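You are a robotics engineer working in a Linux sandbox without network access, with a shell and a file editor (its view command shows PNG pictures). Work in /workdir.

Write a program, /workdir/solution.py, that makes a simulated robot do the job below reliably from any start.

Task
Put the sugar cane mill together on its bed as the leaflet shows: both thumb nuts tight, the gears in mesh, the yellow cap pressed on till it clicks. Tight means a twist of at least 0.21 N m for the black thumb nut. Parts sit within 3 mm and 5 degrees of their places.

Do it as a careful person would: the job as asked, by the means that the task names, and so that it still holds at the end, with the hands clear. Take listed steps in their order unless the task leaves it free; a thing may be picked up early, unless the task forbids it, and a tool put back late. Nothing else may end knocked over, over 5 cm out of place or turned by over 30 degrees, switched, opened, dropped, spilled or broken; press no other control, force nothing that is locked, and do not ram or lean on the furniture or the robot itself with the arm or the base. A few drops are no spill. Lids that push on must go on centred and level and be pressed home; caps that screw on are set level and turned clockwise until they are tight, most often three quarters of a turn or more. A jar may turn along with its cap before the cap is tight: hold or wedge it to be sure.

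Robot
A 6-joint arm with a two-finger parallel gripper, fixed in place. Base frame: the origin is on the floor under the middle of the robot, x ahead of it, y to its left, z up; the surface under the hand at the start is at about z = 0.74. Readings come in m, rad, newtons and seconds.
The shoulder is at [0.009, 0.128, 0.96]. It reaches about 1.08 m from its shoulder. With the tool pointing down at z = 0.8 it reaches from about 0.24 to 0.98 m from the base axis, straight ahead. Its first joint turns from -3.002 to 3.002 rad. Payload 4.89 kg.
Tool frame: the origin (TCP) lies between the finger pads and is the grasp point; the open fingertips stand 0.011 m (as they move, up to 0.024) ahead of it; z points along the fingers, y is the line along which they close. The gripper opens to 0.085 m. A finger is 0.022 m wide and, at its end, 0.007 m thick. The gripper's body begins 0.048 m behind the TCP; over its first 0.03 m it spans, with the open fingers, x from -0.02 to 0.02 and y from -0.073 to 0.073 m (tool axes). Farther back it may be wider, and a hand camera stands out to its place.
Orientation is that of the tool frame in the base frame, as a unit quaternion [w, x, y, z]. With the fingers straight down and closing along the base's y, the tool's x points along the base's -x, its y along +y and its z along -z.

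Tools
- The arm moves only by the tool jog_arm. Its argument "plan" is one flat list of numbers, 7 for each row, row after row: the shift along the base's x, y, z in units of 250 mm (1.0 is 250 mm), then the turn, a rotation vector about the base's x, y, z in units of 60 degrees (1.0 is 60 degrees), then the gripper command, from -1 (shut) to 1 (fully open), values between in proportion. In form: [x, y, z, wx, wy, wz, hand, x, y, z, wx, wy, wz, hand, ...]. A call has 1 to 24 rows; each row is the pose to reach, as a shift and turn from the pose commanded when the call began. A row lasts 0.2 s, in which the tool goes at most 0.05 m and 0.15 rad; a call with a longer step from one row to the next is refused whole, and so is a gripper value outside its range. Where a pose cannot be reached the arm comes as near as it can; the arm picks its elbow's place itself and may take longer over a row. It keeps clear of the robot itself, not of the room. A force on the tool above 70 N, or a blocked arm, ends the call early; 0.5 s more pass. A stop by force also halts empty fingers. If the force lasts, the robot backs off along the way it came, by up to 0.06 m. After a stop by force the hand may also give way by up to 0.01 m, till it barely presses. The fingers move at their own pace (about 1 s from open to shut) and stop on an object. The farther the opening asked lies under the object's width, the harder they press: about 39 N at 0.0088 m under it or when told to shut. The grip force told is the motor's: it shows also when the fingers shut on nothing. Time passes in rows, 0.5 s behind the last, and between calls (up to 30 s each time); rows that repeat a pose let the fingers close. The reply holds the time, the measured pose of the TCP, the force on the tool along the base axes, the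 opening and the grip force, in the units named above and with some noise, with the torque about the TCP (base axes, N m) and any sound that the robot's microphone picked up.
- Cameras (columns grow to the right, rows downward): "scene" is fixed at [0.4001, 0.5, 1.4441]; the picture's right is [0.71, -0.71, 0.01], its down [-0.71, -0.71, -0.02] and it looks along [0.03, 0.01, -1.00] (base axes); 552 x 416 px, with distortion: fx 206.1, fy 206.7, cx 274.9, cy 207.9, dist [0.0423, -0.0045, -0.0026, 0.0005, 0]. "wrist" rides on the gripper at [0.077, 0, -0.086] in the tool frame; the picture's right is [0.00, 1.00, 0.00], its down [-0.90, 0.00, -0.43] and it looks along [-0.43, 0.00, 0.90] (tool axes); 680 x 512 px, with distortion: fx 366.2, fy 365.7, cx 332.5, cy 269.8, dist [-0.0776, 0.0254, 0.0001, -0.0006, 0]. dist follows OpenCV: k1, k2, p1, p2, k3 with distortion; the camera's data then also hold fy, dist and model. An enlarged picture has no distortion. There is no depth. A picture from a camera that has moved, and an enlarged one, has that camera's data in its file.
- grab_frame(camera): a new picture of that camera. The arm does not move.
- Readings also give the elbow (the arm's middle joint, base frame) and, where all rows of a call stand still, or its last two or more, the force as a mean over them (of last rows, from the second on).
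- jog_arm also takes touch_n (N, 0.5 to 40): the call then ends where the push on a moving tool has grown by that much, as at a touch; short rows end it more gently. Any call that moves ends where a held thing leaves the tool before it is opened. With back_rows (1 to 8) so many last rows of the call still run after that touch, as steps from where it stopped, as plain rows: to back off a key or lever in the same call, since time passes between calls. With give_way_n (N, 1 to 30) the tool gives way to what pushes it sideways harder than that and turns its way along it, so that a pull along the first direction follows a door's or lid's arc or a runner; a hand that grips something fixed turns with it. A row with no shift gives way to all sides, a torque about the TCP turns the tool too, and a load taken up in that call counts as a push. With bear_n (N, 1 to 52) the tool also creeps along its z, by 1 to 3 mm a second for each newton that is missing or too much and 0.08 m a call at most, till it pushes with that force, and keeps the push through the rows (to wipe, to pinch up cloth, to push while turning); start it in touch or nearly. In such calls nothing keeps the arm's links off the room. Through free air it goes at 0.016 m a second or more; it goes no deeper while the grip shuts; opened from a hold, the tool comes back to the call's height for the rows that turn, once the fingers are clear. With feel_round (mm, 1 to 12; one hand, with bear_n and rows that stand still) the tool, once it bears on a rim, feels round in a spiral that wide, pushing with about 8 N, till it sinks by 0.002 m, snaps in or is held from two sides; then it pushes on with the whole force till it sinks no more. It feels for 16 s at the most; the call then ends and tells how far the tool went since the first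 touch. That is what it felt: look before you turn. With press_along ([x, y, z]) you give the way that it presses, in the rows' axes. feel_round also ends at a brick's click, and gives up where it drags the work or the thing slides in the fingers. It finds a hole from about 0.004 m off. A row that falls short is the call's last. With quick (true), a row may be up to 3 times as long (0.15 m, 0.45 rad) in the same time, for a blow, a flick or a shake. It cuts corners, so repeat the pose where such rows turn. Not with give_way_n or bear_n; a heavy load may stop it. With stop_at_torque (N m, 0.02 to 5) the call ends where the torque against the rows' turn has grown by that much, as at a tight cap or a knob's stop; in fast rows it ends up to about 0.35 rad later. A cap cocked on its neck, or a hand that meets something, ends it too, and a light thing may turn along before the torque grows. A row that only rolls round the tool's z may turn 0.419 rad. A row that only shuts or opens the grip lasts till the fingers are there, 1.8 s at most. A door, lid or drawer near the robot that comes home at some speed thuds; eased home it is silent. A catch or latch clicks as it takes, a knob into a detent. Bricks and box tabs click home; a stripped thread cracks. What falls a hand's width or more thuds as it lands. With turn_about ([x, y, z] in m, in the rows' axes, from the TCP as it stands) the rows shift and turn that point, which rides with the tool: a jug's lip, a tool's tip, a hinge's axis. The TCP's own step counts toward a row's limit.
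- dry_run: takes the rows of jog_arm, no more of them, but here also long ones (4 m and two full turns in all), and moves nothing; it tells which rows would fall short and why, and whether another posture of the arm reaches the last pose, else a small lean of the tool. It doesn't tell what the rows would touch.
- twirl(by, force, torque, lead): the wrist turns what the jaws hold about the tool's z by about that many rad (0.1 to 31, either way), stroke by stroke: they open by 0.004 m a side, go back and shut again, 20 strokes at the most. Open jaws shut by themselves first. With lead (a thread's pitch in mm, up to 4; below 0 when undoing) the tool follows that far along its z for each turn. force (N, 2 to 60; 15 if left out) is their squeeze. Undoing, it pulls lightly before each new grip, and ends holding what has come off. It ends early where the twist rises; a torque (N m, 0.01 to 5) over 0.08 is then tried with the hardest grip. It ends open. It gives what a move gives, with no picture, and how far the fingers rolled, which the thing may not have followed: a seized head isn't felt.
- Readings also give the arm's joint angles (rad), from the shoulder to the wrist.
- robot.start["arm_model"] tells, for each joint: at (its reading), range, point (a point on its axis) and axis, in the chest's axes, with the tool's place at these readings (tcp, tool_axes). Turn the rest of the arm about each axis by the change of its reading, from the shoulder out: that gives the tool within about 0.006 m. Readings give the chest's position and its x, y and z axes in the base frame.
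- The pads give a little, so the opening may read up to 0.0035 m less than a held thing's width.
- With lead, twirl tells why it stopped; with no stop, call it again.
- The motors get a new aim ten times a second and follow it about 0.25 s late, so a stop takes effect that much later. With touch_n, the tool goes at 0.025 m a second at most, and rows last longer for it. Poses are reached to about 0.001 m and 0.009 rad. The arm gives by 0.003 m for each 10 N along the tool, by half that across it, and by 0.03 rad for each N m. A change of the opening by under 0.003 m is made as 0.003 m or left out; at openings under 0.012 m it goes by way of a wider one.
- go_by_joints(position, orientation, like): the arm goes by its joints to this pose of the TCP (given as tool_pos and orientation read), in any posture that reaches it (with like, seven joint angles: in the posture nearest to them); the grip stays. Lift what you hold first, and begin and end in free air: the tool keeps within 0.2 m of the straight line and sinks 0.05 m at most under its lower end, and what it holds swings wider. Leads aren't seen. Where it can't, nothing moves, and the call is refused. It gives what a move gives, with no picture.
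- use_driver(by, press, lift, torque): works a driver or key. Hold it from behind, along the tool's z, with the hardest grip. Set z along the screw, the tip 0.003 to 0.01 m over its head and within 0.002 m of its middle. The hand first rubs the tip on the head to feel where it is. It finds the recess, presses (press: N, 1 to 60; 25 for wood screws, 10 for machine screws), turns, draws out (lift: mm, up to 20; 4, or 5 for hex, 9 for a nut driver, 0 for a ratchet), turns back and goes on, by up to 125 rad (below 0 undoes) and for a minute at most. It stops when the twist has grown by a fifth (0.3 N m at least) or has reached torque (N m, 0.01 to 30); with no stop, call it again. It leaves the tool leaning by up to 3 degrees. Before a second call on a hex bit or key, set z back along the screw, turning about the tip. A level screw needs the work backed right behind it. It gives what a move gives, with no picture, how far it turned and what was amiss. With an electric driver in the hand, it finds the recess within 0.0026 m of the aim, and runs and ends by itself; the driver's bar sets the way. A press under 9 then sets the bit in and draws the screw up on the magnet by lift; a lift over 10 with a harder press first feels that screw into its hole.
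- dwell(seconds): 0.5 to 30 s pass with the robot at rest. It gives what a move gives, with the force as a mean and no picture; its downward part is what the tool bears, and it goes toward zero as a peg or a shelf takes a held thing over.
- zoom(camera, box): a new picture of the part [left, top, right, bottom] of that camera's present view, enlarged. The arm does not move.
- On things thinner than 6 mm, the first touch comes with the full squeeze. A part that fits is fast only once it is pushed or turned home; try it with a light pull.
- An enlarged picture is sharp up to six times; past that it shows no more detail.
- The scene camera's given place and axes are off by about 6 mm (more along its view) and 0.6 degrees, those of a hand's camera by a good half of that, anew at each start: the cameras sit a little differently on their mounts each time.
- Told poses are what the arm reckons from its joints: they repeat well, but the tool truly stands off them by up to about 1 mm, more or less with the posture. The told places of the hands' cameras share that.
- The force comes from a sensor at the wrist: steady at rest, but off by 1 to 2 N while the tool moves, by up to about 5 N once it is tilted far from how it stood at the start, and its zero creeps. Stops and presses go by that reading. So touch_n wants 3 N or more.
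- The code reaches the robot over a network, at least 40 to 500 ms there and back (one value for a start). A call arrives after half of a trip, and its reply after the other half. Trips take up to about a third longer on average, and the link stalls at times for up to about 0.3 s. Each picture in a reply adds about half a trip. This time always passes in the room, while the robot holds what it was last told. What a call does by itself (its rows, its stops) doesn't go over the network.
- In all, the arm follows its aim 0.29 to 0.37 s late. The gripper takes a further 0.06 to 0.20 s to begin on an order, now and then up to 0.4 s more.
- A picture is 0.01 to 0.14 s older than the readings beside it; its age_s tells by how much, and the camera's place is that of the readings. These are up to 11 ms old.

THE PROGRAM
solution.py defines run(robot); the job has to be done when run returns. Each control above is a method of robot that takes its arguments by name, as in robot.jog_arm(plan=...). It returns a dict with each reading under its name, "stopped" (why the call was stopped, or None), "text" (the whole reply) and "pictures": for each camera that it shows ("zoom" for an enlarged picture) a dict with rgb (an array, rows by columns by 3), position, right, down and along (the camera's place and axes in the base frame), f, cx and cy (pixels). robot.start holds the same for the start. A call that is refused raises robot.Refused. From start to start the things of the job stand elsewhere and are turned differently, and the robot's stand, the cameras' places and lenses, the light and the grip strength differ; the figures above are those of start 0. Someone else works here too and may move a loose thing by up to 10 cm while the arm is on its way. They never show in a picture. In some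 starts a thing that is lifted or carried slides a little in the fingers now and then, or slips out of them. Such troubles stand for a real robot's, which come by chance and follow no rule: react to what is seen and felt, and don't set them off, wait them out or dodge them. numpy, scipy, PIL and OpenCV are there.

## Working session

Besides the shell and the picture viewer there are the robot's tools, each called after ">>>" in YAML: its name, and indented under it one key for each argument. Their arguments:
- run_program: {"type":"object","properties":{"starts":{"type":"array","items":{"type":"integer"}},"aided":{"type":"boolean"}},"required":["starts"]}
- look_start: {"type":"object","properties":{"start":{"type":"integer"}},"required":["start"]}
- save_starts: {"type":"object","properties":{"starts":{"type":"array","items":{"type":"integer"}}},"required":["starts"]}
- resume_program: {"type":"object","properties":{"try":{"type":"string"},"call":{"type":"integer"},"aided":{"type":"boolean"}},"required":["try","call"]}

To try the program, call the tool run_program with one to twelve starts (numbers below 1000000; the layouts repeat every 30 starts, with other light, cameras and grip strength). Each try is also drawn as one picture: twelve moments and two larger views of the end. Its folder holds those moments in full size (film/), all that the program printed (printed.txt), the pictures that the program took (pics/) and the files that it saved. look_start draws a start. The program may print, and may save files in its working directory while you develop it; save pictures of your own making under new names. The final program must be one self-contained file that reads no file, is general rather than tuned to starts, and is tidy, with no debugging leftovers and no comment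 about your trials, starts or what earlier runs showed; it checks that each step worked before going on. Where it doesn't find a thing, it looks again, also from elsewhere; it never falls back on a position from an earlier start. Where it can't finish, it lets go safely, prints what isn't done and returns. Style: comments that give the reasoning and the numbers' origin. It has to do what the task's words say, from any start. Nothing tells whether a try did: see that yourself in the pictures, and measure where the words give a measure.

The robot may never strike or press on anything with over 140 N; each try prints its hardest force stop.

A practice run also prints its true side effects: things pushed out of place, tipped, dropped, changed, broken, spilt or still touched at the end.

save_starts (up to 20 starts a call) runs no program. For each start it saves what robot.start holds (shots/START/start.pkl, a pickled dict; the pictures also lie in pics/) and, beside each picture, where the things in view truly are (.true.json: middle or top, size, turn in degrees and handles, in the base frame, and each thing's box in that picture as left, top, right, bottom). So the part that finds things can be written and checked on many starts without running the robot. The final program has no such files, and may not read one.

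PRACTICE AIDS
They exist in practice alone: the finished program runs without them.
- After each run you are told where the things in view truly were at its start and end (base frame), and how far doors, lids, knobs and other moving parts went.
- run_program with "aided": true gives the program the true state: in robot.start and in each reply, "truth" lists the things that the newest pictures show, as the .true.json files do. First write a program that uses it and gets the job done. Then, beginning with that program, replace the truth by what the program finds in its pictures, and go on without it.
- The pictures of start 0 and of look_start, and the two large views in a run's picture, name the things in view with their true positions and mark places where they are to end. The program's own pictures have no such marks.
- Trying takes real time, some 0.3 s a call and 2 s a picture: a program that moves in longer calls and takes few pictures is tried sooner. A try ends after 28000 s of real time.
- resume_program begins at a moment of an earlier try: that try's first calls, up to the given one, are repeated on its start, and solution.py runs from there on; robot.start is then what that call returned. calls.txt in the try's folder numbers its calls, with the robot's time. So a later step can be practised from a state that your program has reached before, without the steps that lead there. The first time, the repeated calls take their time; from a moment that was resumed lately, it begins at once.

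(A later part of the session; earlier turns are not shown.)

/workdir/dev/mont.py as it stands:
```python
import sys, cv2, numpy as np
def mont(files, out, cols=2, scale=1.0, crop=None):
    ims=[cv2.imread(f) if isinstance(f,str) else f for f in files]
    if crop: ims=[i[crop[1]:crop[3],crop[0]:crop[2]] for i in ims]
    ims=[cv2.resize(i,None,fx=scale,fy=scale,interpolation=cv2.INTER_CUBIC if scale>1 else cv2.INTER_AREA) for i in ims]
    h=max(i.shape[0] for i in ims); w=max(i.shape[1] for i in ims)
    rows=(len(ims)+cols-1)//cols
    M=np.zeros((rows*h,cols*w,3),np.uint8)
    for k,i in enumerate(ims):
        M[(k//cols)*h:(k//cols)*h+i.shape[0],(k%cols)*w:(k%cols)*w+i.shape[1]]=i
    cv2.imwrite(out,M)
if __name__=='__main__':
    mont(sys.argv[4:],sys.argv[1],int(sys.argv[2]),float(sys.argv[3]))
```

>>> run_program:
  starts: [58,60,61,62]

```text
start 58: the program ran to its end; ended at 1229 s after 415 calls; force stops 0; side effects: none; picture: runs/031_start58/film.png
truly, at the start (base frame, m): brass bush middle [0.514, -0.301, 0.75], turned -179.0 degrees; pale side roller middle [0.779, -0.053, 0.794], turned -102.0 degrees; red gear middle [0.323, -0.444, 0.751], turned 108.0 degrees; brass bush middle [0.553, -0.065, 0.75], turned -74.0 degrees; dark king roller middle [0.54, -0.154, 0.806], turned -4.0 degrees; red gear middle [0.297, -0.548, 0.751], turned -141.0 degrees; brass bush middle [0.484, -0.223, 0.75], turned -66.0 degrees; pale side roller middle [0.803, -0.302, 0.794], turned 40.0 degrees; red gear middle [0.082, -0.612, 0.751], turned 130.0 degrees; juice strainer middle [0.935, -0.208, 0.75], turned -38.0 degrees; spacer pillar middle [0.375, -0.34, 0.775], turned 2.0 degrees; spacer pillar middle [0.556, -0.26,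 0.775], turned 36.0 degrees; green top plate middle [0.273, -0.677, 0.745], turned 47.0 degrees; mill crank middle [0.619, -0.455, 0.769], turned 5.0 degrees; black thumb nut middle [0.237, -0.594, 0.747], turned -110.0 degrees; black thumb nut middle [0.209, -0.447, 0.747], turned 126.0 degrees
truly, at the end (base frame, m): pale side roller middle [0.508, -0.439, 0.82], turned 150.0 degrees; red gear middle [0.544, -0.403, 0.865], turned 135.0 degrees; dark king roller middle [0.545, -0.403, 0.832], turned -45.0 degrees; red gear middle [0.58, -0.368, 0.865], turned -120.0 degrees; pale side roller middle [0.58, -0.367, 0.82], turned -30.0 degrees; red gear middle [0.509, -0.438, 0.865], turned 150.0 degrees; juice strainer middle [0.507, -0.366, 0.772], turned -52.0 degrees; spacer pillar middle [0.47, -0.478, 0.809], turned -29.0 degrees; green top plate middle [0.544, -0.403, 0.849], turned -135.0 degrees; mill crank middle [0.506, -0.441, 0.905], turned -135.0 degrees; black thumb nut middle [0.47, -0.477, 0.861], turned -113.0 degrees; black thumb nut middle [0.619, -0.329, 0.861], turned 135.0 degrees; yellow crank cap middle [0.545, -0.403, 0.897], turned 10.0 degrees; mill leaflet middle [0.692, -0.647, 0.873], turned -131.0 degrees; roller rack middle [0.792, -0.198, 0.749], turned -135.0 degrees
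strainer: fitted
bush: fitted
bush: fitted
bush: fitted
king roller: fitted
side roller: fitted
side roller: fitted
pillar: fitted
pillar: fitted
top plate: fitted
thumb nut: fitted
thumb nut: fitted
gear: fitted
gear: fitted
gear: fitted
crank: fitted
cap: fitted
The mill is together: nuts tight, cap clicked on.

start 60: the program ran to its end; ended at 1365 s after 479 calls; force stops 0; side effects: none; picture: runs/031_start60/film.png
truly, at the start (base frame, m): brass bush middle [0.341, 0.673, 0.75], turned 21.0 degrees; pale side roller middle [0.488, 0.643, 0.782], turned 35.0 degrees; red gear middle [0.466, 0.519, 0.751], turned -144.0 degrees; brass bush middle [0.538, 0.441, 0.75], turned 117.0 degrees; dark king roller middle [0.456, 0.895, 0.806], turned -68.0 degrees; red gear middle [0.687, 0.248, 0.751], turned -100.0 degrees; brass bush middle [0.239, 0.636, 0.75], turned 106.0 degrees; pale side roller middle [0.569, 0.752, 0.794], turned -122.0 degrees; red gear middle [0.755, 0.346, 0.751], turned 51.0 degrees; juice strainer middle [0.242, 0.765, 0.75], turned -60.0 degrees; spacer pillar middle [0.381, 0.453, 0.775], turned -130.0 degrees; spacer pillar middle [0.332, 0.533, 0.775], turned -107.0 degrees; green top plate middle [0.889, 0.359, 0.745], turned -136.0 degrees; mill crank middle [0.701, 0.581, 0.769], turned 36.0 degrees; black thumb nut middle [0.778, 0.504, 0.747], turned 33.0 degrees; black thumb nut middle [0.965, 0.348, 0.747], turned -52.0 degrees
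truly, at the end (base frame, m): pale side roller middle [0.58, 0.58, 0.82], turned 151.0 degrees; red gear middle [0.615, 0.545, 0.865], turned -135.0 degrees; dark king roller middle [0.615, 0.545, 0.832], turned 45.0 degrees; red gear middle [0.651, 0.509, 0.865], turned -120.0 degrees; pale side roller middle [0.65, 0.509, 0.82], turned 60.0 degrees; red gear middle [0.581, 0.58, 0.865], turned 60.0 degrees; juice strainer middle [0.578, 0.507, 0.772], turned -90.0 degrees; spacer pillar middle [0.541, 0.619, 0.809], turned -92.0 degrees; green top plate middle [0.615, 0.545, 0.849], turned 135.0 degrees; mill crank middle [0.653, 0.507, 0.905], turned -45.0 degrees; black thumb nut middle [0.541, 0.619, 0.861], turned 8.0 degrees; black thumb nut middle [0.689, 0.47, 0.861], turned 82.0 degrees; yellow crank cap middle [0.615, 0.545, 0.897], turned -90.0 degrees; mill leaflet middle [0.822, 0.768, 0.873], turned -43.0 degrees
strainer: fitted
bush: fitted
bush: fitted
bush: fitted
king roller: fitted
side roller: fitted
side roller: fitted
pillar: fitted
pillar: fitted
top plate: fitted
thumb nut: fitted
thumb nut: fitted
gear: fitted
gear: fitted
gear: fitted
crank: fitted
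cap: fitted
The mill is together: nuts tight, cap clicked on.

start 61: the program ran to its end; ended at 1450 s after 447 calls; force stops 0; side effects: none; picture: runs/031_start61/film.png
truly, at the start (base frame, m): brass bush middle [0.525, 0.691, 0.75], turned 26.0 degrees; pale side roller middle [0.296, 0.847, 0.763], turned 137.0 degrees; red gear middle [0.665, 0.512, 0.751], turned -118.0 degrees; brass bush middle [0.107, 0.595, 0.75], turned 119.0 degrees; dark king roller middle [0.058, 0.709, 0.806], turned 14.0 degrees; red gear middle [0.641, 0.345, 0.751], turned 176.0 degrees; brass bush middle [0.34, 0.477, 0.75], turned 77.0 degrees; pale side roller middle [0.299, 0.531, 0.794], turned 13.0 degrees; red gear middle [0.518, 0.21, 0.751], turned 22.0 degrees; juice strainer middle [0.104, 0.988, 0.75], turned -112.0 degrees; spacer pillar middle [0.19, 0.605, 0.775], turned -13.0 degrees; spacer pillar middle [0.174, 0.714, 0.775], turned -113.0 degrees; green top plate middle [0.82, 0.301, 0.745], turned -120.0 degrees; mill crank middle [0.377, 0.355, 0.769], turned 0.0 degrees; black thumb nut middle [0.42, 0.455, 0.747], turned 8.0 degrees; black thumb nut middle [0.577, 0.46, 0.747], turned -91.0 degrees
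truly, at the end (base frame, m): pale side roller middle [0.474, 0.544, 0.82], turned 60.0 degrees; red gear middle [0.439, 0.58, 0.865], turned -135.0 degrees; dark king roller middle [0.439, 0.58, 0.832], turned -45.0 degrees; red gear middle [0.403, 0.615, 0.865], turned -120.0 degrees; pale side roller middle [0.403, 0.615, 0.82], turned -120.0 degrees; red gear middle [0.474, 0.545, 0.865], turned 60.0 degrees; juice strainer middle [0.402, 0.544, 0.772], turned -134.0 degrees; spacer pillar middle [0.364, 0.654, 0.809], turned -10.0 degrees; spacer pillar middle [0.513, 0.506, 0.809], turned -173.0 degrees; green top plate middle [0.439, 0.58, 0.849], turned -45.0 degrees; mill crank middle [0.476, 0.542, 0.905], turned -45.0 degrees; black thumb nut middle [0.364, 0.654, 0.861], turned -13.0 degrees; black thumb nut middle [0.513, 0.506, 0.861], turned -177.0 degrees; yellow crank cap middle [0.439, 0.58, 0.897], turned 64.0 degrees; mill leaflet middle [0.699, 0.713, 0.873], turned -46.0 degrees; roller rack middle [0.192, 0.801, 0.749], turned -42.0 degrees
strainer: fitted
bush: fitted
bush: fitted
bush: fitted
king roller: fitted
side roller: fitted
side roller: fitted
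pillar: fitted
pillar: fitted
top plate: fitted
thumb nut: fitted
thumb nut: fitted
gear: fitted
gear: fitted
gear: fitted
crank: fitted
cap: fitted
The mill is together: nuts tight, cap clicked on.

start 62: the program ran to its end; ended at 1261 s after 453 calls; force stops 0; side effects: none; picture: runs/031_start62/film.png
truly, at the start (base frame, m): brass bush middle [0.508, -0.236, 0.75], turned 14.0 degrees; pale side roller middle [0.839, -0.192, 0.794], turned -177.0 degrees; red gear middle [0.393, -0.295, 0.751], turned 11.0 degrees; brass bush middle [0.691, -0.269, 0.75], turned -87.0 degrees; dark king roller middle [0.717, -0.086, 0.806], turned -137.0 degrees; red gear middle [0.439, -0.146, 0.751], turned -93.0 degrees; brass bush middle [0.784, 0.102, 0.75], turned -177.0 degrees; pale side roller middle [0.621, -0.039, 0.794], turned 110.0 degrees; red gear middle [0.574, -0.434, 0.751], turned -173.0 degrees; juice strainer middle [0.741, 0.054, 0.75], turned 48.0 degrees; spacer pillar middle [0.713, 0.094, 0.775], turned -50.0 degrees; spacer pillar middle [0.623, 0.054, 0.775], turned -128.0 degrees; green top plate middle [0.466, -0.539, 0.745], turned 132.0 degrees; mill crank middle [0.542, -0.096, 0.769], turned 127.0 degrees; black thumb nut middle [0.334, -0.23, 0.747], turned 162.0 degrees; black thumb nut middle [0.269, -0.516, 0.747], turned 49.0 degrees
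truly, at the end (base frame, m): pale side roller middle [0.58, -0.297, 0.82], turned 150.0 degrees; red gear middle [0.58, -0.297, 0.865], turned 60.0 degrees; dark king roller middle [0.615, -0.261, 0.832], turned -135.0 degrees; red gear middle [0.65, -0.226, 0.865], turned -120.0 degrees; pale side roller middle [0.65, -0.226, 0.82], turned 150.0 degrees; red gear middle [0.615, -0.261, 0.865], turned -135.0 degrees; juice strainer middle [0.578, -0.225, 0.772], turned 33.0 degrees; spacer pillar middle [0.541, -0.336, 0.809], turned -80.0 degrees; green top plate middle [0.615, -0.262, 0.849], turned -135.0 degrees; mill crank middle [0.577, -0.299, 0.905], turned -135.0 degrees; black thumb nut middle [0.541, -0.336, 0.861], turned 22.0 degrees; black thumb nut middle [0.689, -0.187, 0.861], turned 67.0 degrees; yellow crank cap middle [0.615, -0.261, 0.897], turned 99.0 degrees; mill leaflet middle [0.806, -0.438, 0.873], turned -133.0 degrees; roller rack middle [0.863, -0.057, 0.749], turned -135.0 degrees
strainer: fitted
bush: fitted
bush: fitted
bush: fitted
king roller: fitted
side roller: fitted
side roller: fitted
pillar: fitted
pillar: fitted
top plate: fitted
thumb nut: a move ended early: stopped in row 24: the held thing left the tool; the commanded pose is now the measured one
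thumb nut: fitted
thumb nut: fitted
gear: fitted
gear: fitted
gear: fitted
crank: fitted
cap: fitted
The mill is together: nuts tight, cap clicked on.
```

```bash
cd /workdir; python - <<'E'
import sys,glob; sys.path.insert(0,'dev')
from mont import mont
fs=[]
for s in (58,60,61,62):
    f=sorted(glob.glob(f'runs/031_start{s}/film/*.png')); fs+=[f[0],f[6],f[-1]]
mont(fs,'/tmp/m.png',3,1.1,(54,0,586,400))
E
```

```text
(no output)
```

View /tmp/m.png

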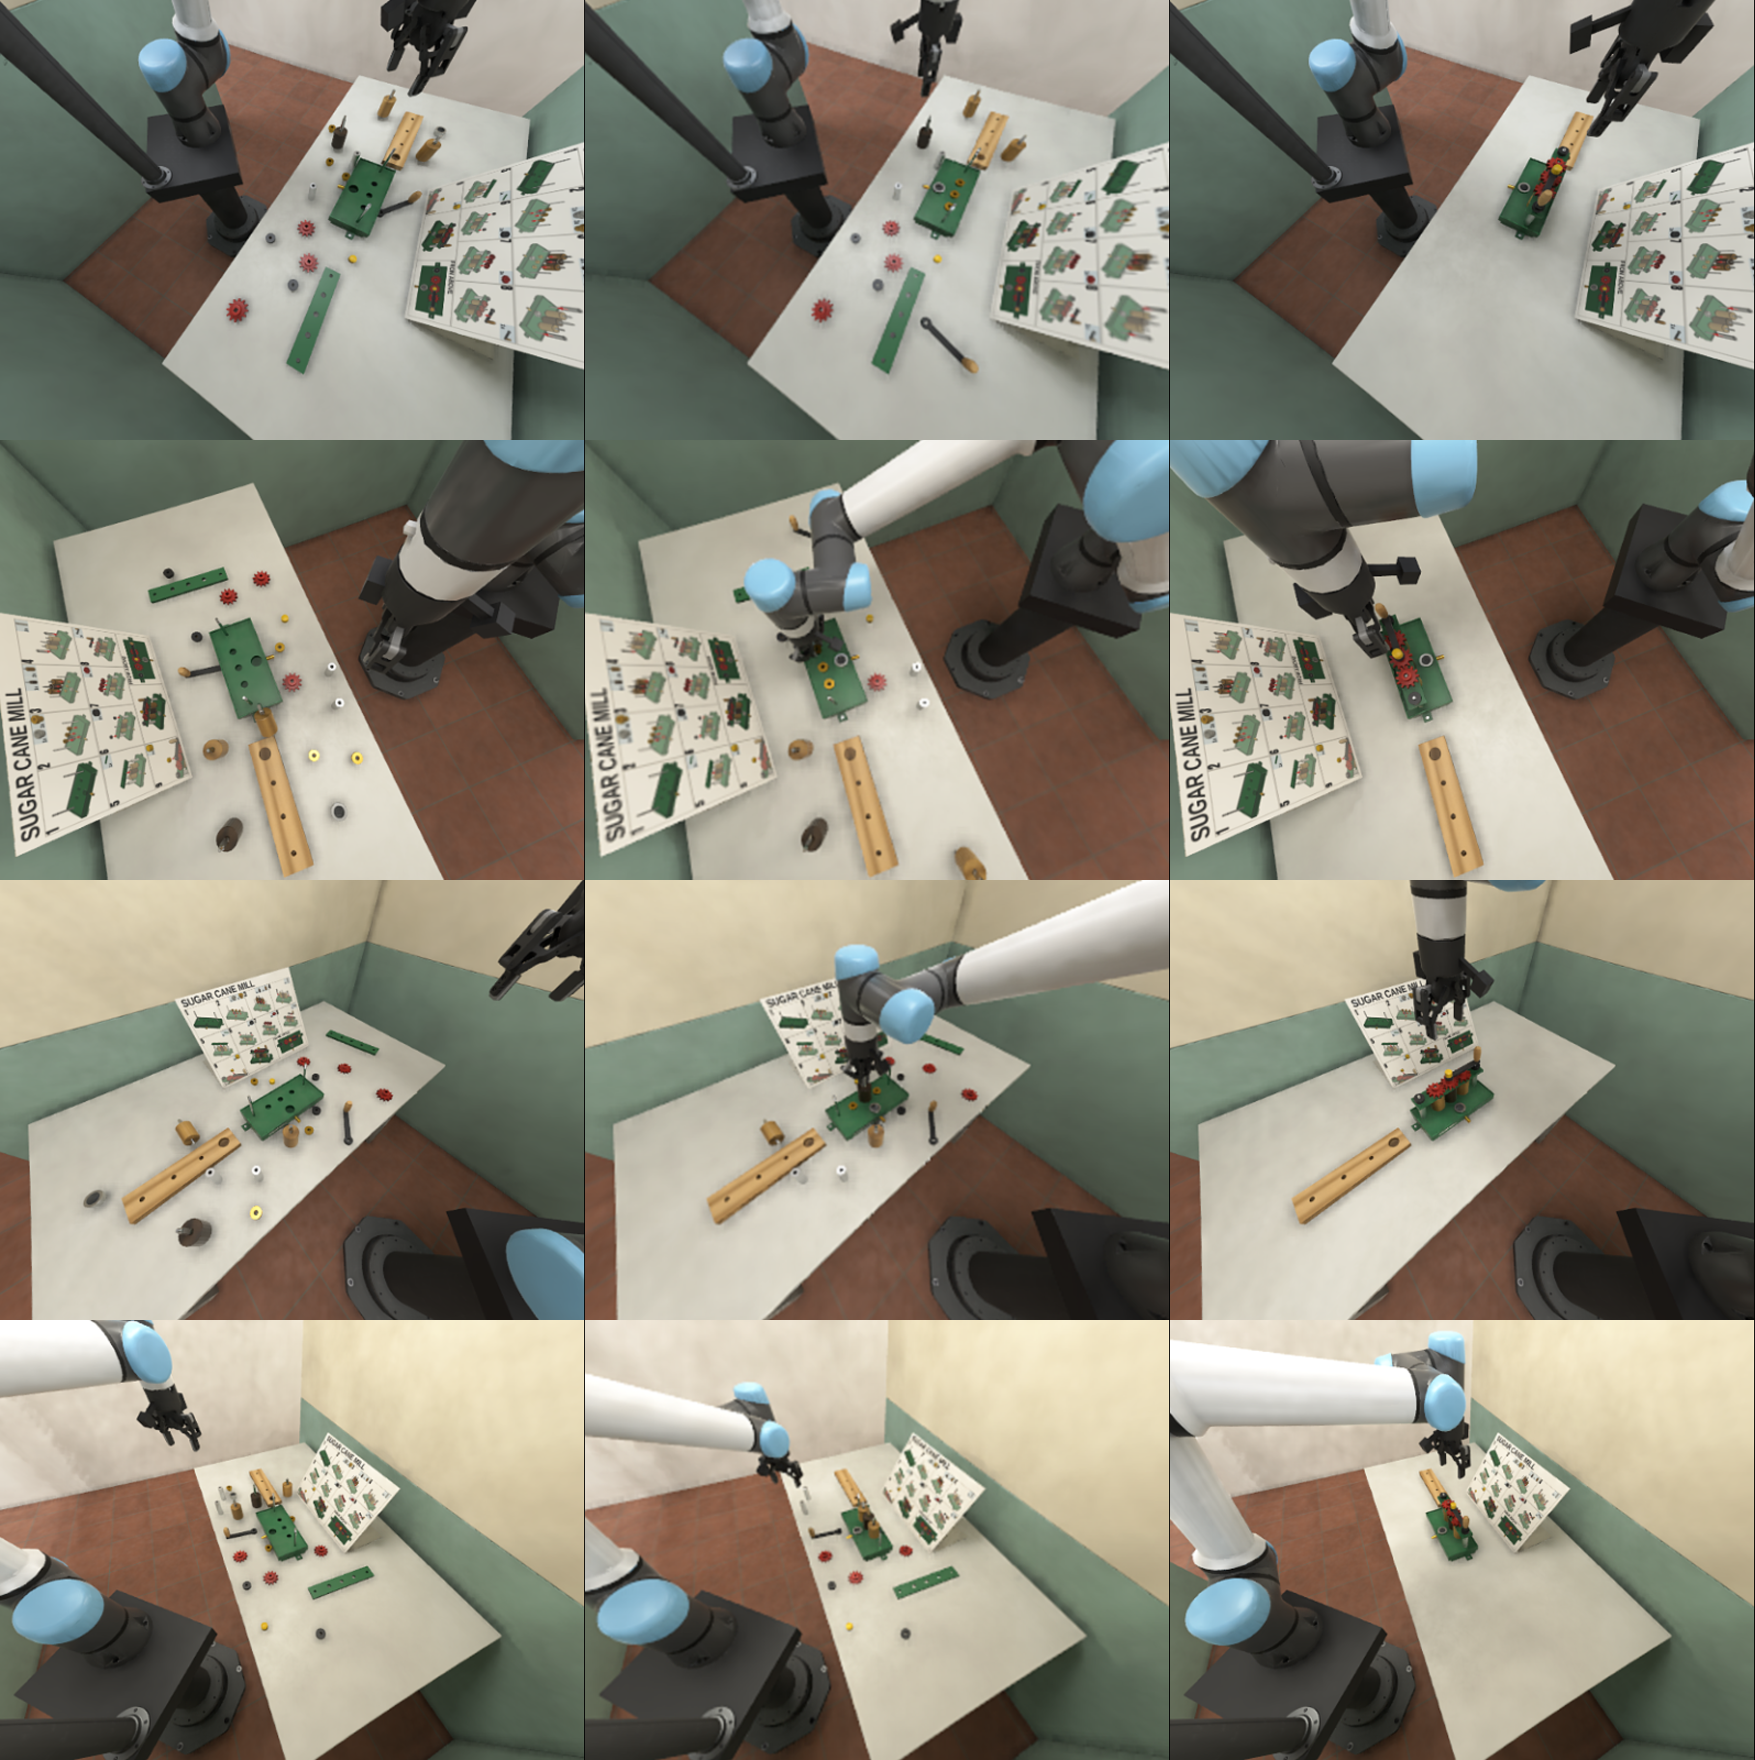

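>>> run_program:
  starts: [63,64,65]

```text
start 63: the program ran to its end; ended at 1393 s after 435 calls; force stops 0; side effects: none; picture: runs/032_start63/film.png
truly, at the start (base frame, m): brass bush middle [0.163, 0.733, 0.75], turned -43.0 degrees; pale side roller middle [0.484, 0.747, 0.794], turned -175.0 degrees; red gear middle [0.69, 0.134, 0.751], turned -141.0 degrees; brass bush middle [0.254, 0.585, 0.75], turned 67.0 degrees; dark king roller middle [0.581, 0.472, 0.806], turned 96.0 degrees; red gear middle [0.634, 0.21, 0.751], turned 76.0 degrees; brass bush middle [0.503, 0.593, 0.75], turned -12.0 degrees; pale side roller middle [0.251, 0.433, 0.794], turned 28.0 degrees; red gear middle [0.513, 0.279, 0.751], turned -147.0 degrees; juice strainer middle [0.153, 0.612, 0.75], turned -78.0 degrees; spacer pillar middle [0.467, 0.235, 0.775], turned 122.0 degrees; spacer pillar middle [0.349, 0.466, 0.775], turned 85.0 degrees; green top plate middle [0.837, 0.209, 0.745], turned 114.0 degrees; mill crank middle [0.365, 0.326, 0.769], turned 68.0 degrees; black thumb nut middle [0.554, 0.178, 0.747], turned 116.0 degrees; black thumb nut middle [0.633, 0.072, 0.747], turned 5.0 degrees
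truly, at the end (base frame, m): pale side roller middle [0.58, 0.368, 0.82], turned 60.0 degrees; red gear middle [0.58, 0.367, 0.865], turned -120.0 degrees; dark king roller middle [0.545, 0.403, 0.832], turned 135.0 degrees; red gear middle [0.509, 0.439, 0.865], turned 60.0 degrees; pale side roller middle [0.509, 0.438, 0.82], turned -30.0 degrees; red gear middle [0.545, 0.404, 0.865], turned -135.0 degrees; juice strainer middle [0.508, 0.366, 0.772], turned -172.0 degrees; spacer pillar middle [0.47, 0.477, 0.809], turned 93.0 degrees; green top plate middle [0.544, 0.403, 0.849], turned 135.0 degrees; mill crank middle [0.582, 0.365, 0.905], turned -45.0 degrees; black thumb nut middle [0.47, 0.477, 0.861], turned 119.0 degrees; black thumb nut middle [0.619, 0.329, 0.861], turned 8.0 degrees; yellow crank cap middle [0.545, 0.403, 0.897], turned 172.0 degrees; mill leaflet middle [0.762, 0.556, 0.873], turned -42.0 degrees; roller rack middle [0.339, 0.651, 0.749], turned -45.0 degrees
strainer: a move ended early: stopped in row 12: the held thing left the tool; the commanded pose is now the measured one
strainer: fitted
bush: fitted
bush: fitted
bush: fitted
king roller: fitted
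side roller: fitted
side roller: fitted
pillar: fitted
pillar: fitted
top plate: a move ended early: stopped in row 8: the held thing left the tool; the commanded pose is now the measured one
top plate: fitted
thumb nut: fitted
thumb nut: fitted
gear: fitted
gear: fitted
gear: fitted
crank: fitted
cap: fitted
The mill is together: nuts tight, cap clicked on.

start 64: the program ran to its end; ended at 1747 s after 575 calls; force stops 0; side effects: none; picture: runs/032_start64/film.png
truly, at the start (base frame, m): brass bush middle [0.057, 0.799, 0.75], turned 130.0 degrees; pale side roller middle [0.117, 0.927, 0.794], turned -157.0 degrees; red gear middle [0.547, 0.478, 0.751], turned 107.0 degrees; brass bush middle [0.117, 0.738, 0.75], turned 134.0 degrees; dark king roller middle [0.143, 0.845, 0.763], turned -70.0 degrees; red gear middle [0.692, 0.625, 0.751], turned 113.0 degrees; brass bush middle [0.18, 0.657, 0.75], turned -88.0 degrees; pale side roller middle [0.279, 0.612, 0.794], turned -21.0 degrees; red gear middle [0.653, 0.328, 0.751], turned 129.0 degrees; juice strainer middle [0.131, 0.793, 0.75], turned -101.0 degrees; spacer pillar middle [0.565, 0.789, 0.775], turned 102.0 degrees; spacer pillar middle [0.405, 0.925, 0.775], turned -101.0 degrees; green top plate middle [0.842, 0.482, 0.745], turned 128.0 degrees; mill crank middle [0.495, 0.711, 0.769], turned 59.0 degrees; black thumb nut middle [0.45, 0.531, 0.747], turned -12.0 degrees; black thumb nut middle [0.687, 0.528, 0.747], turned -151.0 degrees
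truly, at the end (base frame, m): pale side roller middle [0.509, 0.652, 0.82], turned 150.0 degrees; red gear middle [0.473, 0.686, 0.865], turned 135.0 degrees; dark king roller middle [0.474, 0.686, 0.832], turned -135.0 degrees; red gear middle [0.438, 0.722, 0.865], turned 150.0 degrees; pale side roller middle [0.439, 0.721, 0.82], turned -120.0 degrees; red gear middle [0.51, 0.651, 0.865], turned 149.0 degrees; juice strainer middle [0.437, 0.649, 0.772], turned -115.0 degrees; spacer pillar middle [0.548, 0.612, 0.809], turned 133.0 degrees; spacer pillar middle [0.399, 0.76, 0.809], turned -71.0 degrees; green top plate middle [0.474, 0.687, 0.849], turned -45.0 degrees; mill crank middle [0.512, 0.648, 0.905], turned -45.0 degrees; black thumb nut middle [0.4, 0.76, 0.861], turned -25.0 degrees; black thumb nut middle [0.548, 0.612, 0.861], turned -178.0 degrees; yellow crank cap middle [0.474, 0.686, 0.897], turned 35.0 degrees; mill leaflet middle [0.693, 0.883, 0.873], turned -45.0 degrees; roller rack middle [0.266, 0.91, 0.749], turned -53.0 degrees
strainer: fitted
bush: fitted
bush: fitted
bush: fitted
king roller: fitted
side roller: fitted
side roller: fitted
pillar: fitted
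pillar: fitted
top plate: the top plate is no longer where it was
top plate: it is no longer where it was
top plate: fitted
thumb nut: fitted
thumb nut: fitted
gear: fitted
gear: fitted
gear: fitted
crank: fitted
cap: fitted
The mill is together: nuts tight, cap clicked on.

start 65: the program ran to its end; ended at 1911 s after 599 calls; force stops 0; side effects: none; picture: runs/032_start65/film.png
truly, at the start (base frame, m): brass bush middle [0.702, 0.192, 0.75], turned -145.0 degrees; pale side roller middle [0.731, 0.388, 0.794], turned 15.0 degrees; red gear middle [0.946, -0.285, 0.751], turned -98.0 degrees; brass bush middle [0.682, -0.01, 0.75], turned -117.0 degrees; dark king roller middle [0.977, 0.382, 0.763], turned -93.0 degrees; red gear middle [0.697, -0.239, 0.751], turned 141.0 degrees; brass bush middle [0.928, 0.081, 0.75], turned -172.0 degrees; pale side roller middle [0.953, -0.093, 0.794], turned 155.0 degrees; red gear middle [0.71, -0.484, 0.751], turned -163.0 degrees; juice strainer middle [0.617, 0.103, 0.75], turned -89.0 degrees; spacer pillar middle [0.788, 0.193, 0.775], turned 9.0 degrees; spacer pillar middle [0.916, 0.004, 0.775], turned 76.0 degrees; green top plate middle [1.003, -0.415, 0.745], turned -8.0 degrees; mill crank middle [0.629, 0.284, 0.769], turned -82.0 degrees; black thumb nut middle [0.663, -0.118, 0.747], turned -56.0 degrees; black thumb nut middle [0.631, -0.355, 0.747], turned 178.0 degrees
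truly, at the end (base frame, m): pale side roller middle [0.82, -0.1, 0.82], turned 15.0 degrees; red gear middle [0.821, -0.1, 0.865], turned -75.0 degrees; dark king roller middle [0.82, -0.05, 0.832], turned 90.0 degrees; red gear middle [0.82, -0.05, 0.865], turned -180.0 degrees; pale side roller middle [0.821, 0.0, 0.82], turned -75.0 degrees; red gear middle [0.82, 0.0, 0.865], turned -164.0 degrees; juice strainer middle [0.769, -0.05, 0.772], turned -104.0 degrees; spacer pillar middle [0.82, -0.155, 0.809], turned -36.0 degrees; spacer pillar middle [0.82, 0.055, 0.809], turned 106.0 degrees; green top plate middle [0.82, -0.05, 0.849], turned -90.0 degrees; mill crank middle [0.82, -0.103, 0.905], turned -90.0 degrees; black thumb nut middle [0.82, 0.055, 0.861], turned -65.0 degrees; black thumb nut middle [0.82, -0.155, 0.861], turned 171.0 degrees; yellow crank cap middle [0.82, -0.05, 0.897], turned -77.0 degrees; mill leaflet middle [1.122, -0.089, 0.873], turned -92.0 degrees; roller rack middle [0.857, 0.267, 0.749], turned -89.0 degrees
strainer: fitted
bush: fitted
bush: fitted
bush: fitted
king roller: fitted
side roller: a move ended early: stopped in row 8: the held thing left the tool; the commanded pose is now the measured one
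side roller: a move ended early: stopped in row 8: the held thing left the tool; the commanded pose is now the measured one
side roller: fitted
side roller: fitted
pillar: fitted
pillar: fitted
top plate: fitted
thumb nut: fitted
thumb nut: fitted
gear: fitted
gear: fitted
gear: fitted
crank: fitted
cap: fitted
The mill is together: nuts tight, cap clicked on.
```

```bash
cd /workdir; python - <<'E'
import sys,glob; sys.path.insert(0,'dev')
from mont import mont
fs=[]
for s in (63,64,65):
    f=sorted(glob.glob(f'runs/032_start{s}/film/*.png')); fs+=[f[0],f[7],f[-1]]
mont(fs,'/tmp/m.png',3,1.1,(54,0,586,400))
E
```

```text
(no output)
```

View /tmp/m.png

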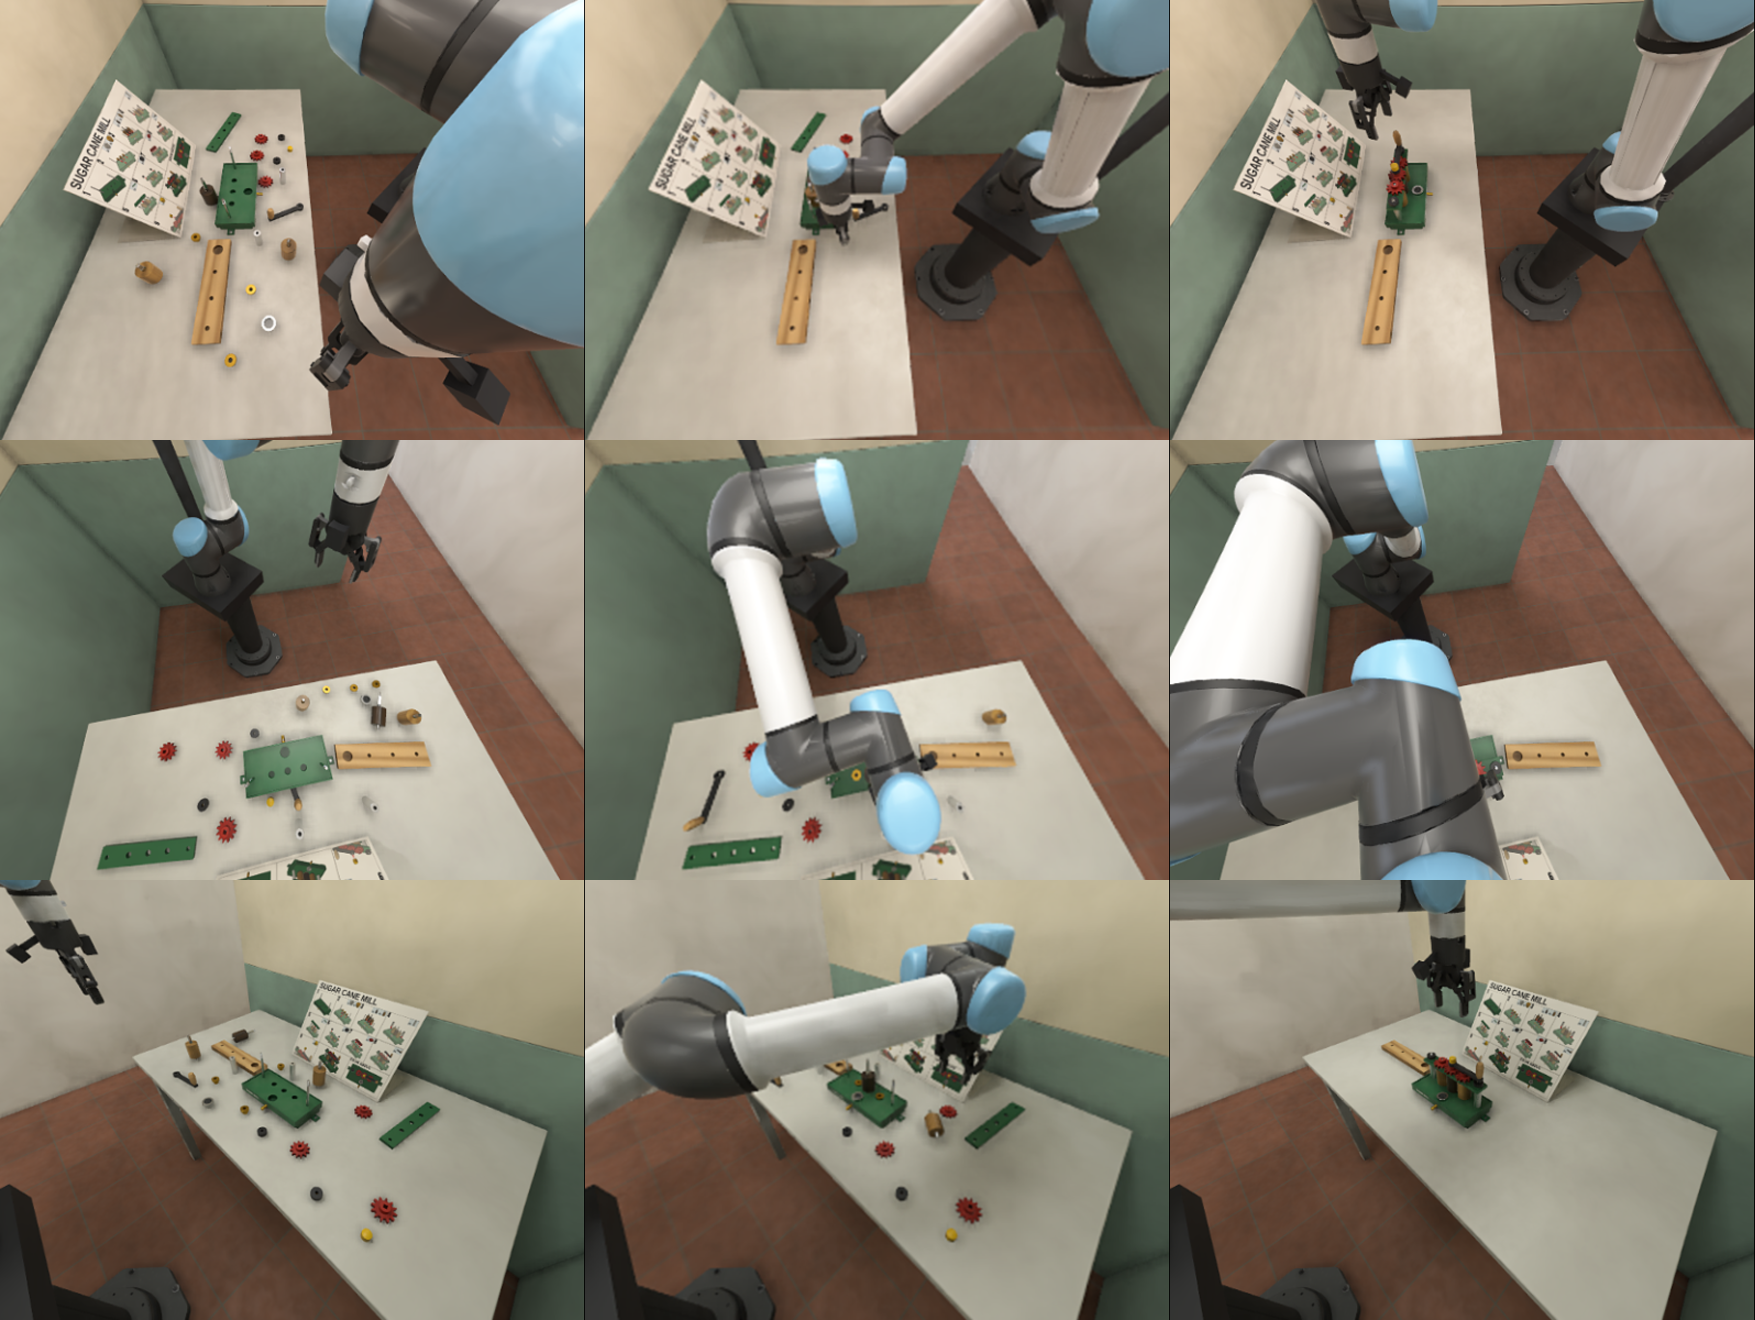

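>>> run_program:
  starts: [66,67,68]

```text
start 66: the program ran to its end; ended at 1425 s after 469 calls; force stops 0; side effects: none; picture: runs/033_start66/film.png
truly, at the start (base frame, m): brass bush middle [0.117, 0.617, 0.75], turned 50.0 degrees; pale side roller middle [0.194, 0.736, 0.794], turned -20.0 degrees; red gear middle [0.467, 0.314, 0.751], turned -165.0 degrees; brass bush middle [0.475, 0.642, 0.75], turned 100.0 degrees; dark king roller middle [0.214, 0.587, 0.806], turned -116.0 degrees; red gear middle [0.789, 0.244, 0.751], turned -6.0 degrees; brass bush middle [0.306, 0.609, 0.75], turned -36.0 degrees; pale side roller middle [0.38, 0.835, 0.794], turned 103.0 degrees; red gear middle [0.537, 0.207, 0.751], turned 163.0 degrees; juice strainer middle [0.5, 0.727, 0.75], turned 140.0 degrees; spacer pillar middle [0.371, 0.926, 0.775], turned -108.0 degrees; spacer pillar middle [0.172, 0.663, 0.775], turned 13.0 degrees; green top plate middle [0.719, 0.413, 0.745], turned 171.0 degrees; mill crank middle [0.443, 0.468, 0.769], turned -112.0 degrees; black thumb nut middle [0.548, 0.368, 0.747], turned -5.0 degrees; black thumb nut middle [0.577, 0.124, 0.747], turned 30.0 degrees
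truly, at the end (base frame, m): pale side roller middle [0.438, 0.581, 0.82], turned -120.0 degrees; red gear middle [0.474, 0.545, 0.865], turned -135.0 degrees; dark king roller middle [0.474, 0.545, 0.832], turned -135.0 degrees; red gear middle [0.509, 0.509, 0.865], turned -30.0 degrees; pale side roller middle [0.51, 0.509, 0.82], turned 60.0 degrees; red gear middle [0.438, 0.58, 0.865], turned 150.0 degrees; juice strainer middle [0.437, 0.508, 0.772], turned 125.0 degrees; spacer pillar middle [0.548, 0.47, 0.809], turned -169.0 degrees; green top plate middle [0.474, 0.545, 0.849], turned -45.0 degrees; mill crank middle [0.511, 0.507, 0.905], turned -46.0 degrees; black thumb nut middle [0.399, 0.619, 0.861], turned -9.0 degrees; black thumb nut middle [0.548, 0.47, 0.861], turned 36.0 degrees; yellow crank cap middle [0.474, 0.545, 0.897], turned 69.0 degrees; mill leaflet middle [0.69, 0.749, 0.873], turned -44.0 degrees; roller rack middle [0.268, 0.792, 0.749], turned -45.0 degrees
strainer: fitted
bush: fitted
bush: fitted
bush: fitted
king roller: fitted
side roller: fitted
side roller: fitted
pillar: fitted
pillar: fitted
top plate: the top plate is no longer where it was
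top plate: it is no longer where it was
top plate: fitted
thumb nut: fitted
thumb nut: fitted
gear: fitted
gear: fitted
gear: fitted
crank: fitted
cap: fitted
The mill is together: nuts tight, cap clicked on.

start 67: the program ran to its end; ended at 1171 s after 418 calls; force stops 0; side effects: none; picture: runs/033_start67/film.png
truly, at the start (base frame, m): brass bush middle [0.365, 0.646, 0.75], turned 76.0 degrees; pale side roller middle [-0.016, 0.534, 0.794], turned -117.0 degrees; red gear middle [0.862, 0.396, 0.751], turned -5.0 degrees; brass bush middle [0.31, 0.458, 0.75], turned 162.0 degrees; dark king roller middle [0.184, 0.73, 0.806], turned 56.0 degrees; red gear middle [0.75, 0.49, 0.751], turned 97.0 degrees; brass bush middle [0.185, 0.514, 0.75], turned -49.0 degrees; pale side roller middle [-0.025, 0.643, 0.794], turned -153.0 degrees; red gear middle [0.761, 0.665, 0.751], turned 77.0 degrees; juice strainer middle [0.348, 0.711, 0.75], turned -87.0 degrees; spacer pillar middle [0.359, 0.434, 0.775], turned -153.0 degrees; spacer pillar middle [0.112, 0.775, 0.775], turned -120.0 degrees; green top plate middle [0.554, 0.677, 0.745], turned 20.0 degrees; mill crank middle [0.639, 0.403, 0.769], turned -154.0 degrees; black thumb nut middle [0.681, 0.536, 0.747], turned -35.0 degrees; black thumb nut middle [0.429, 0.432, 0.747], turned 54.0 degrees
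truly, at the end (base frame, m): pale side roller middle [0.45, 0.57, 0.82], turned -165.0 degrees; red gear middle [0.45, 0.57, 0.865], turned 15.0 degrees; dark king roller middle [0.5, 0.571, 0.832], turned 90.0 degrees; red gear middle [0.5, 0.571, 0.865], turned 90.0 degrees; pale side roller middle [0.55, 0.57, 0.82], turned 105.0 degrees; red gear middle [0.549, 0.57, 0.865], turned 105.0 degrees; juice strainer middle [0.5, 0.519, 0.772], turned -71.0 degrees; green top plate middle [0.5, 0.57, 0.849], turned 0.0 degrees; mill crank middle [0.553, 0.571, 0.905], turned 0.0 degrees; black thumb nut middle [0.605, 0.57, 0.861], turned -32.0 degrees; black thumb nut middle [0.395, 0.57, 0.861], turned 42.0 degrees; yellow crank cap middle [0.5, 0.571, 0.897], turned -148.0 degrees; mill leaflet middle [0.536, 0.864, 0.873], turned 2.0 degrees; roller rack middle [0.18, 0.6, 0.749], turned 0.0 degrees
strainer: fitted
bush: fitted
bush: fitted
bush: fitted
king roller: fitted
side roller: fitted
side roller: fitted
pillar: fitted
pillar: fitted
top plate: fitted
thumb nut: fitted
thumb nut: fitted
gear: fitted
gear: fitted
gear: fitted
crank: fitted
cap: fitted
The mill is together: nuts tight, cap clicked on.

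start 68: the program ran to its end; ended at 1432 s after 460 calls; force stops 0; side effects: none; picture: runs/033_start68/film.png
truly, at the start (base frame, m): brass bush middle [0.323, 0.629, 0.75], turned -52.0 degrees; pale side roller middle [0.55, 0.776, 0.794], turned -116.0 degrees; red gear middle [0.626, 0.408, 0.751], turned 5.0 degrees; brass bush middle [0.628, 0.74, 0.75], turned 169.0 degrees; dark king roller middle [0.204, 0.724, 0.806], turned 112.0 degrees; red gear middle [0.744, 0.303, 0.751], turned 165.0 degrees; brass bush middle [0.429, 0.561, 0.75], turned -71.0 degrees; pale side roller middle [0.147, 0.846, 0.794], turned -132.0 degrees; red gear middle [0.663, 0.226, 0.751], turned -110.0 degrees; juice strainer middle [0.367, 0.697, 0.75], turned 5.0 degrees; spacer pillar middle [0.14, 0.966, 0.775], turned 145.0 degrees; spacer pillar middle [0.127, 0.71, 0.775], turned -170.0 degrees; green top plate middle [0.914, 0.28, 0.745], turned 75.0 degrees; mill crank middle [0.457, 0.41, 0.769], turned -51.0 degrees; black thumb nut middle [0.612, 0.282, 0.747], turned -46.0 degrees; black thumb nut middle [0.721, 0.485, 0.747], turned 81.0 degrees
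truly, at the end (base frame, m): pale side roller middle [0.509, 0.65, 0.82], turned 60.0 degrees; red gear middle [0.544, 0.615, 0.865], turned 45.0 degrees; dark king roller middle [0.545, 0.616, 0.832], turned 45.0 degrees; red gear middle [0.509, 0.65, 0.865], turned -120.0 degrees; pale side roller middle [0.579, 0.579, 0.82], turned 150.0 degrees; red gear middle [0.579, 0.579, 0.865], turned -120.0 degrees; juice strainer middle [0.507, 0.579, 0.772], turned -10.0 degrees; spacer pillar middle [0.619, 0.541, 0.809], turned -125.0 degrees; spacer pillar middle [0.471, 0.69, 0.809], turned -170.0 degrees; green top plate middle [0.545, 0.615, 0.849], turned 135.0 degrees; mill crank middle [0.582, 0.577, 0.905], turned -45.0 degrees; black thumb nut middle [0.619, 0.541, 0.861], turned -56.0 degrees; black thumb nut middle [0.47, 0.69, 0.861], turned 82.0 degrees; yellow crank cap middle [0.545, 0.616, 0.897], turned -30.0 degrees; mill leaflet middle [0.766, 0.821, 0.873], turned -47.0 degrees; roller rack middle [0.339, 0.863, 0.749], turned -45.0 degrees
strainer: fitted
bush: fitted
bush: fitted
bush: fitted
king roller: fitted
side roller: fitted
side roller: fitted
pillar: fitted
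pillar: fitted
top plate: the top plate is no longer where it was
top plate: it is no longer where it was
top plate: fitted
thumb nut: fitted
thumb nut: fitted
gear: fitted
gear: fitted
gear: fitted
crank: fitted
cap: fitted
The mill is together: nuts tight, cap clicked on.
```

```bash
cd /workdir; python - <<'E'
import sys,glob; sys.path.insert(0,'dev')
from mont import mont
fs=[]
for s in (66,67,68):
    f=sorted(glob.glob(f'runs/033_start{s}/film/*.png')); fs+=[f[0],f[7],f[-1]]
mont(fs,'/tmp/m.png',3,1.1,(54,0,586,400))
E
cmp solution.py runs/033_start68/solution.py && cmp solution.py runs/031_start58/solution.py && echo same; grep -n -i "start [0-9]\|trial\|earlier run\|TODO\|debug\|truth" solution.py; sed -n 1,40p solution.py
```

```text
same
"""Put the sugar cane mill together as its leaflet shows.

The hand camera is calibrated on the bed and the fingers, and the table is surveyed. Then
each part in turn is looked at, taken with a grasp that clears its neighbours, measured in
the fingers, lowered onto its place by feel, let go and looked at again.

Lengths are in metres and angles in radians, except in the tables of shapes (millimetres).
A pose is a 4 x 4 matrix. The parts' sizes were measured in close-up pictures.
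"""
import itertools
from functools import cached_property, lru_cache, partial
from operator import itemgetter

import cv2
import numpy as np
from scipy.ndimage import grey_dilation
from scipy.optimize import least_squares
from scipy.sparse import csr_matrix
from scipy.sparse.csgraph import dijkstra
from scipy.spatial import cKDTree
from scipy.spatial.distance import cdist
from scipy.spatial.transform import Rotation

MM = 0.001
DEG = np.pi / 180
UP = np.array([0.0, 0.0, 1.0])
first = itemgetter(0)


class Setback(Exception):
    """A step did not work; looking again and repeating it may."""


class GiveUp(Exception):
    """The job cannot be finished."""


# ---------------------------------------------------------------------------- poses

def frame(axes=np.eye(3), origin=(0, 0, 0)):
```

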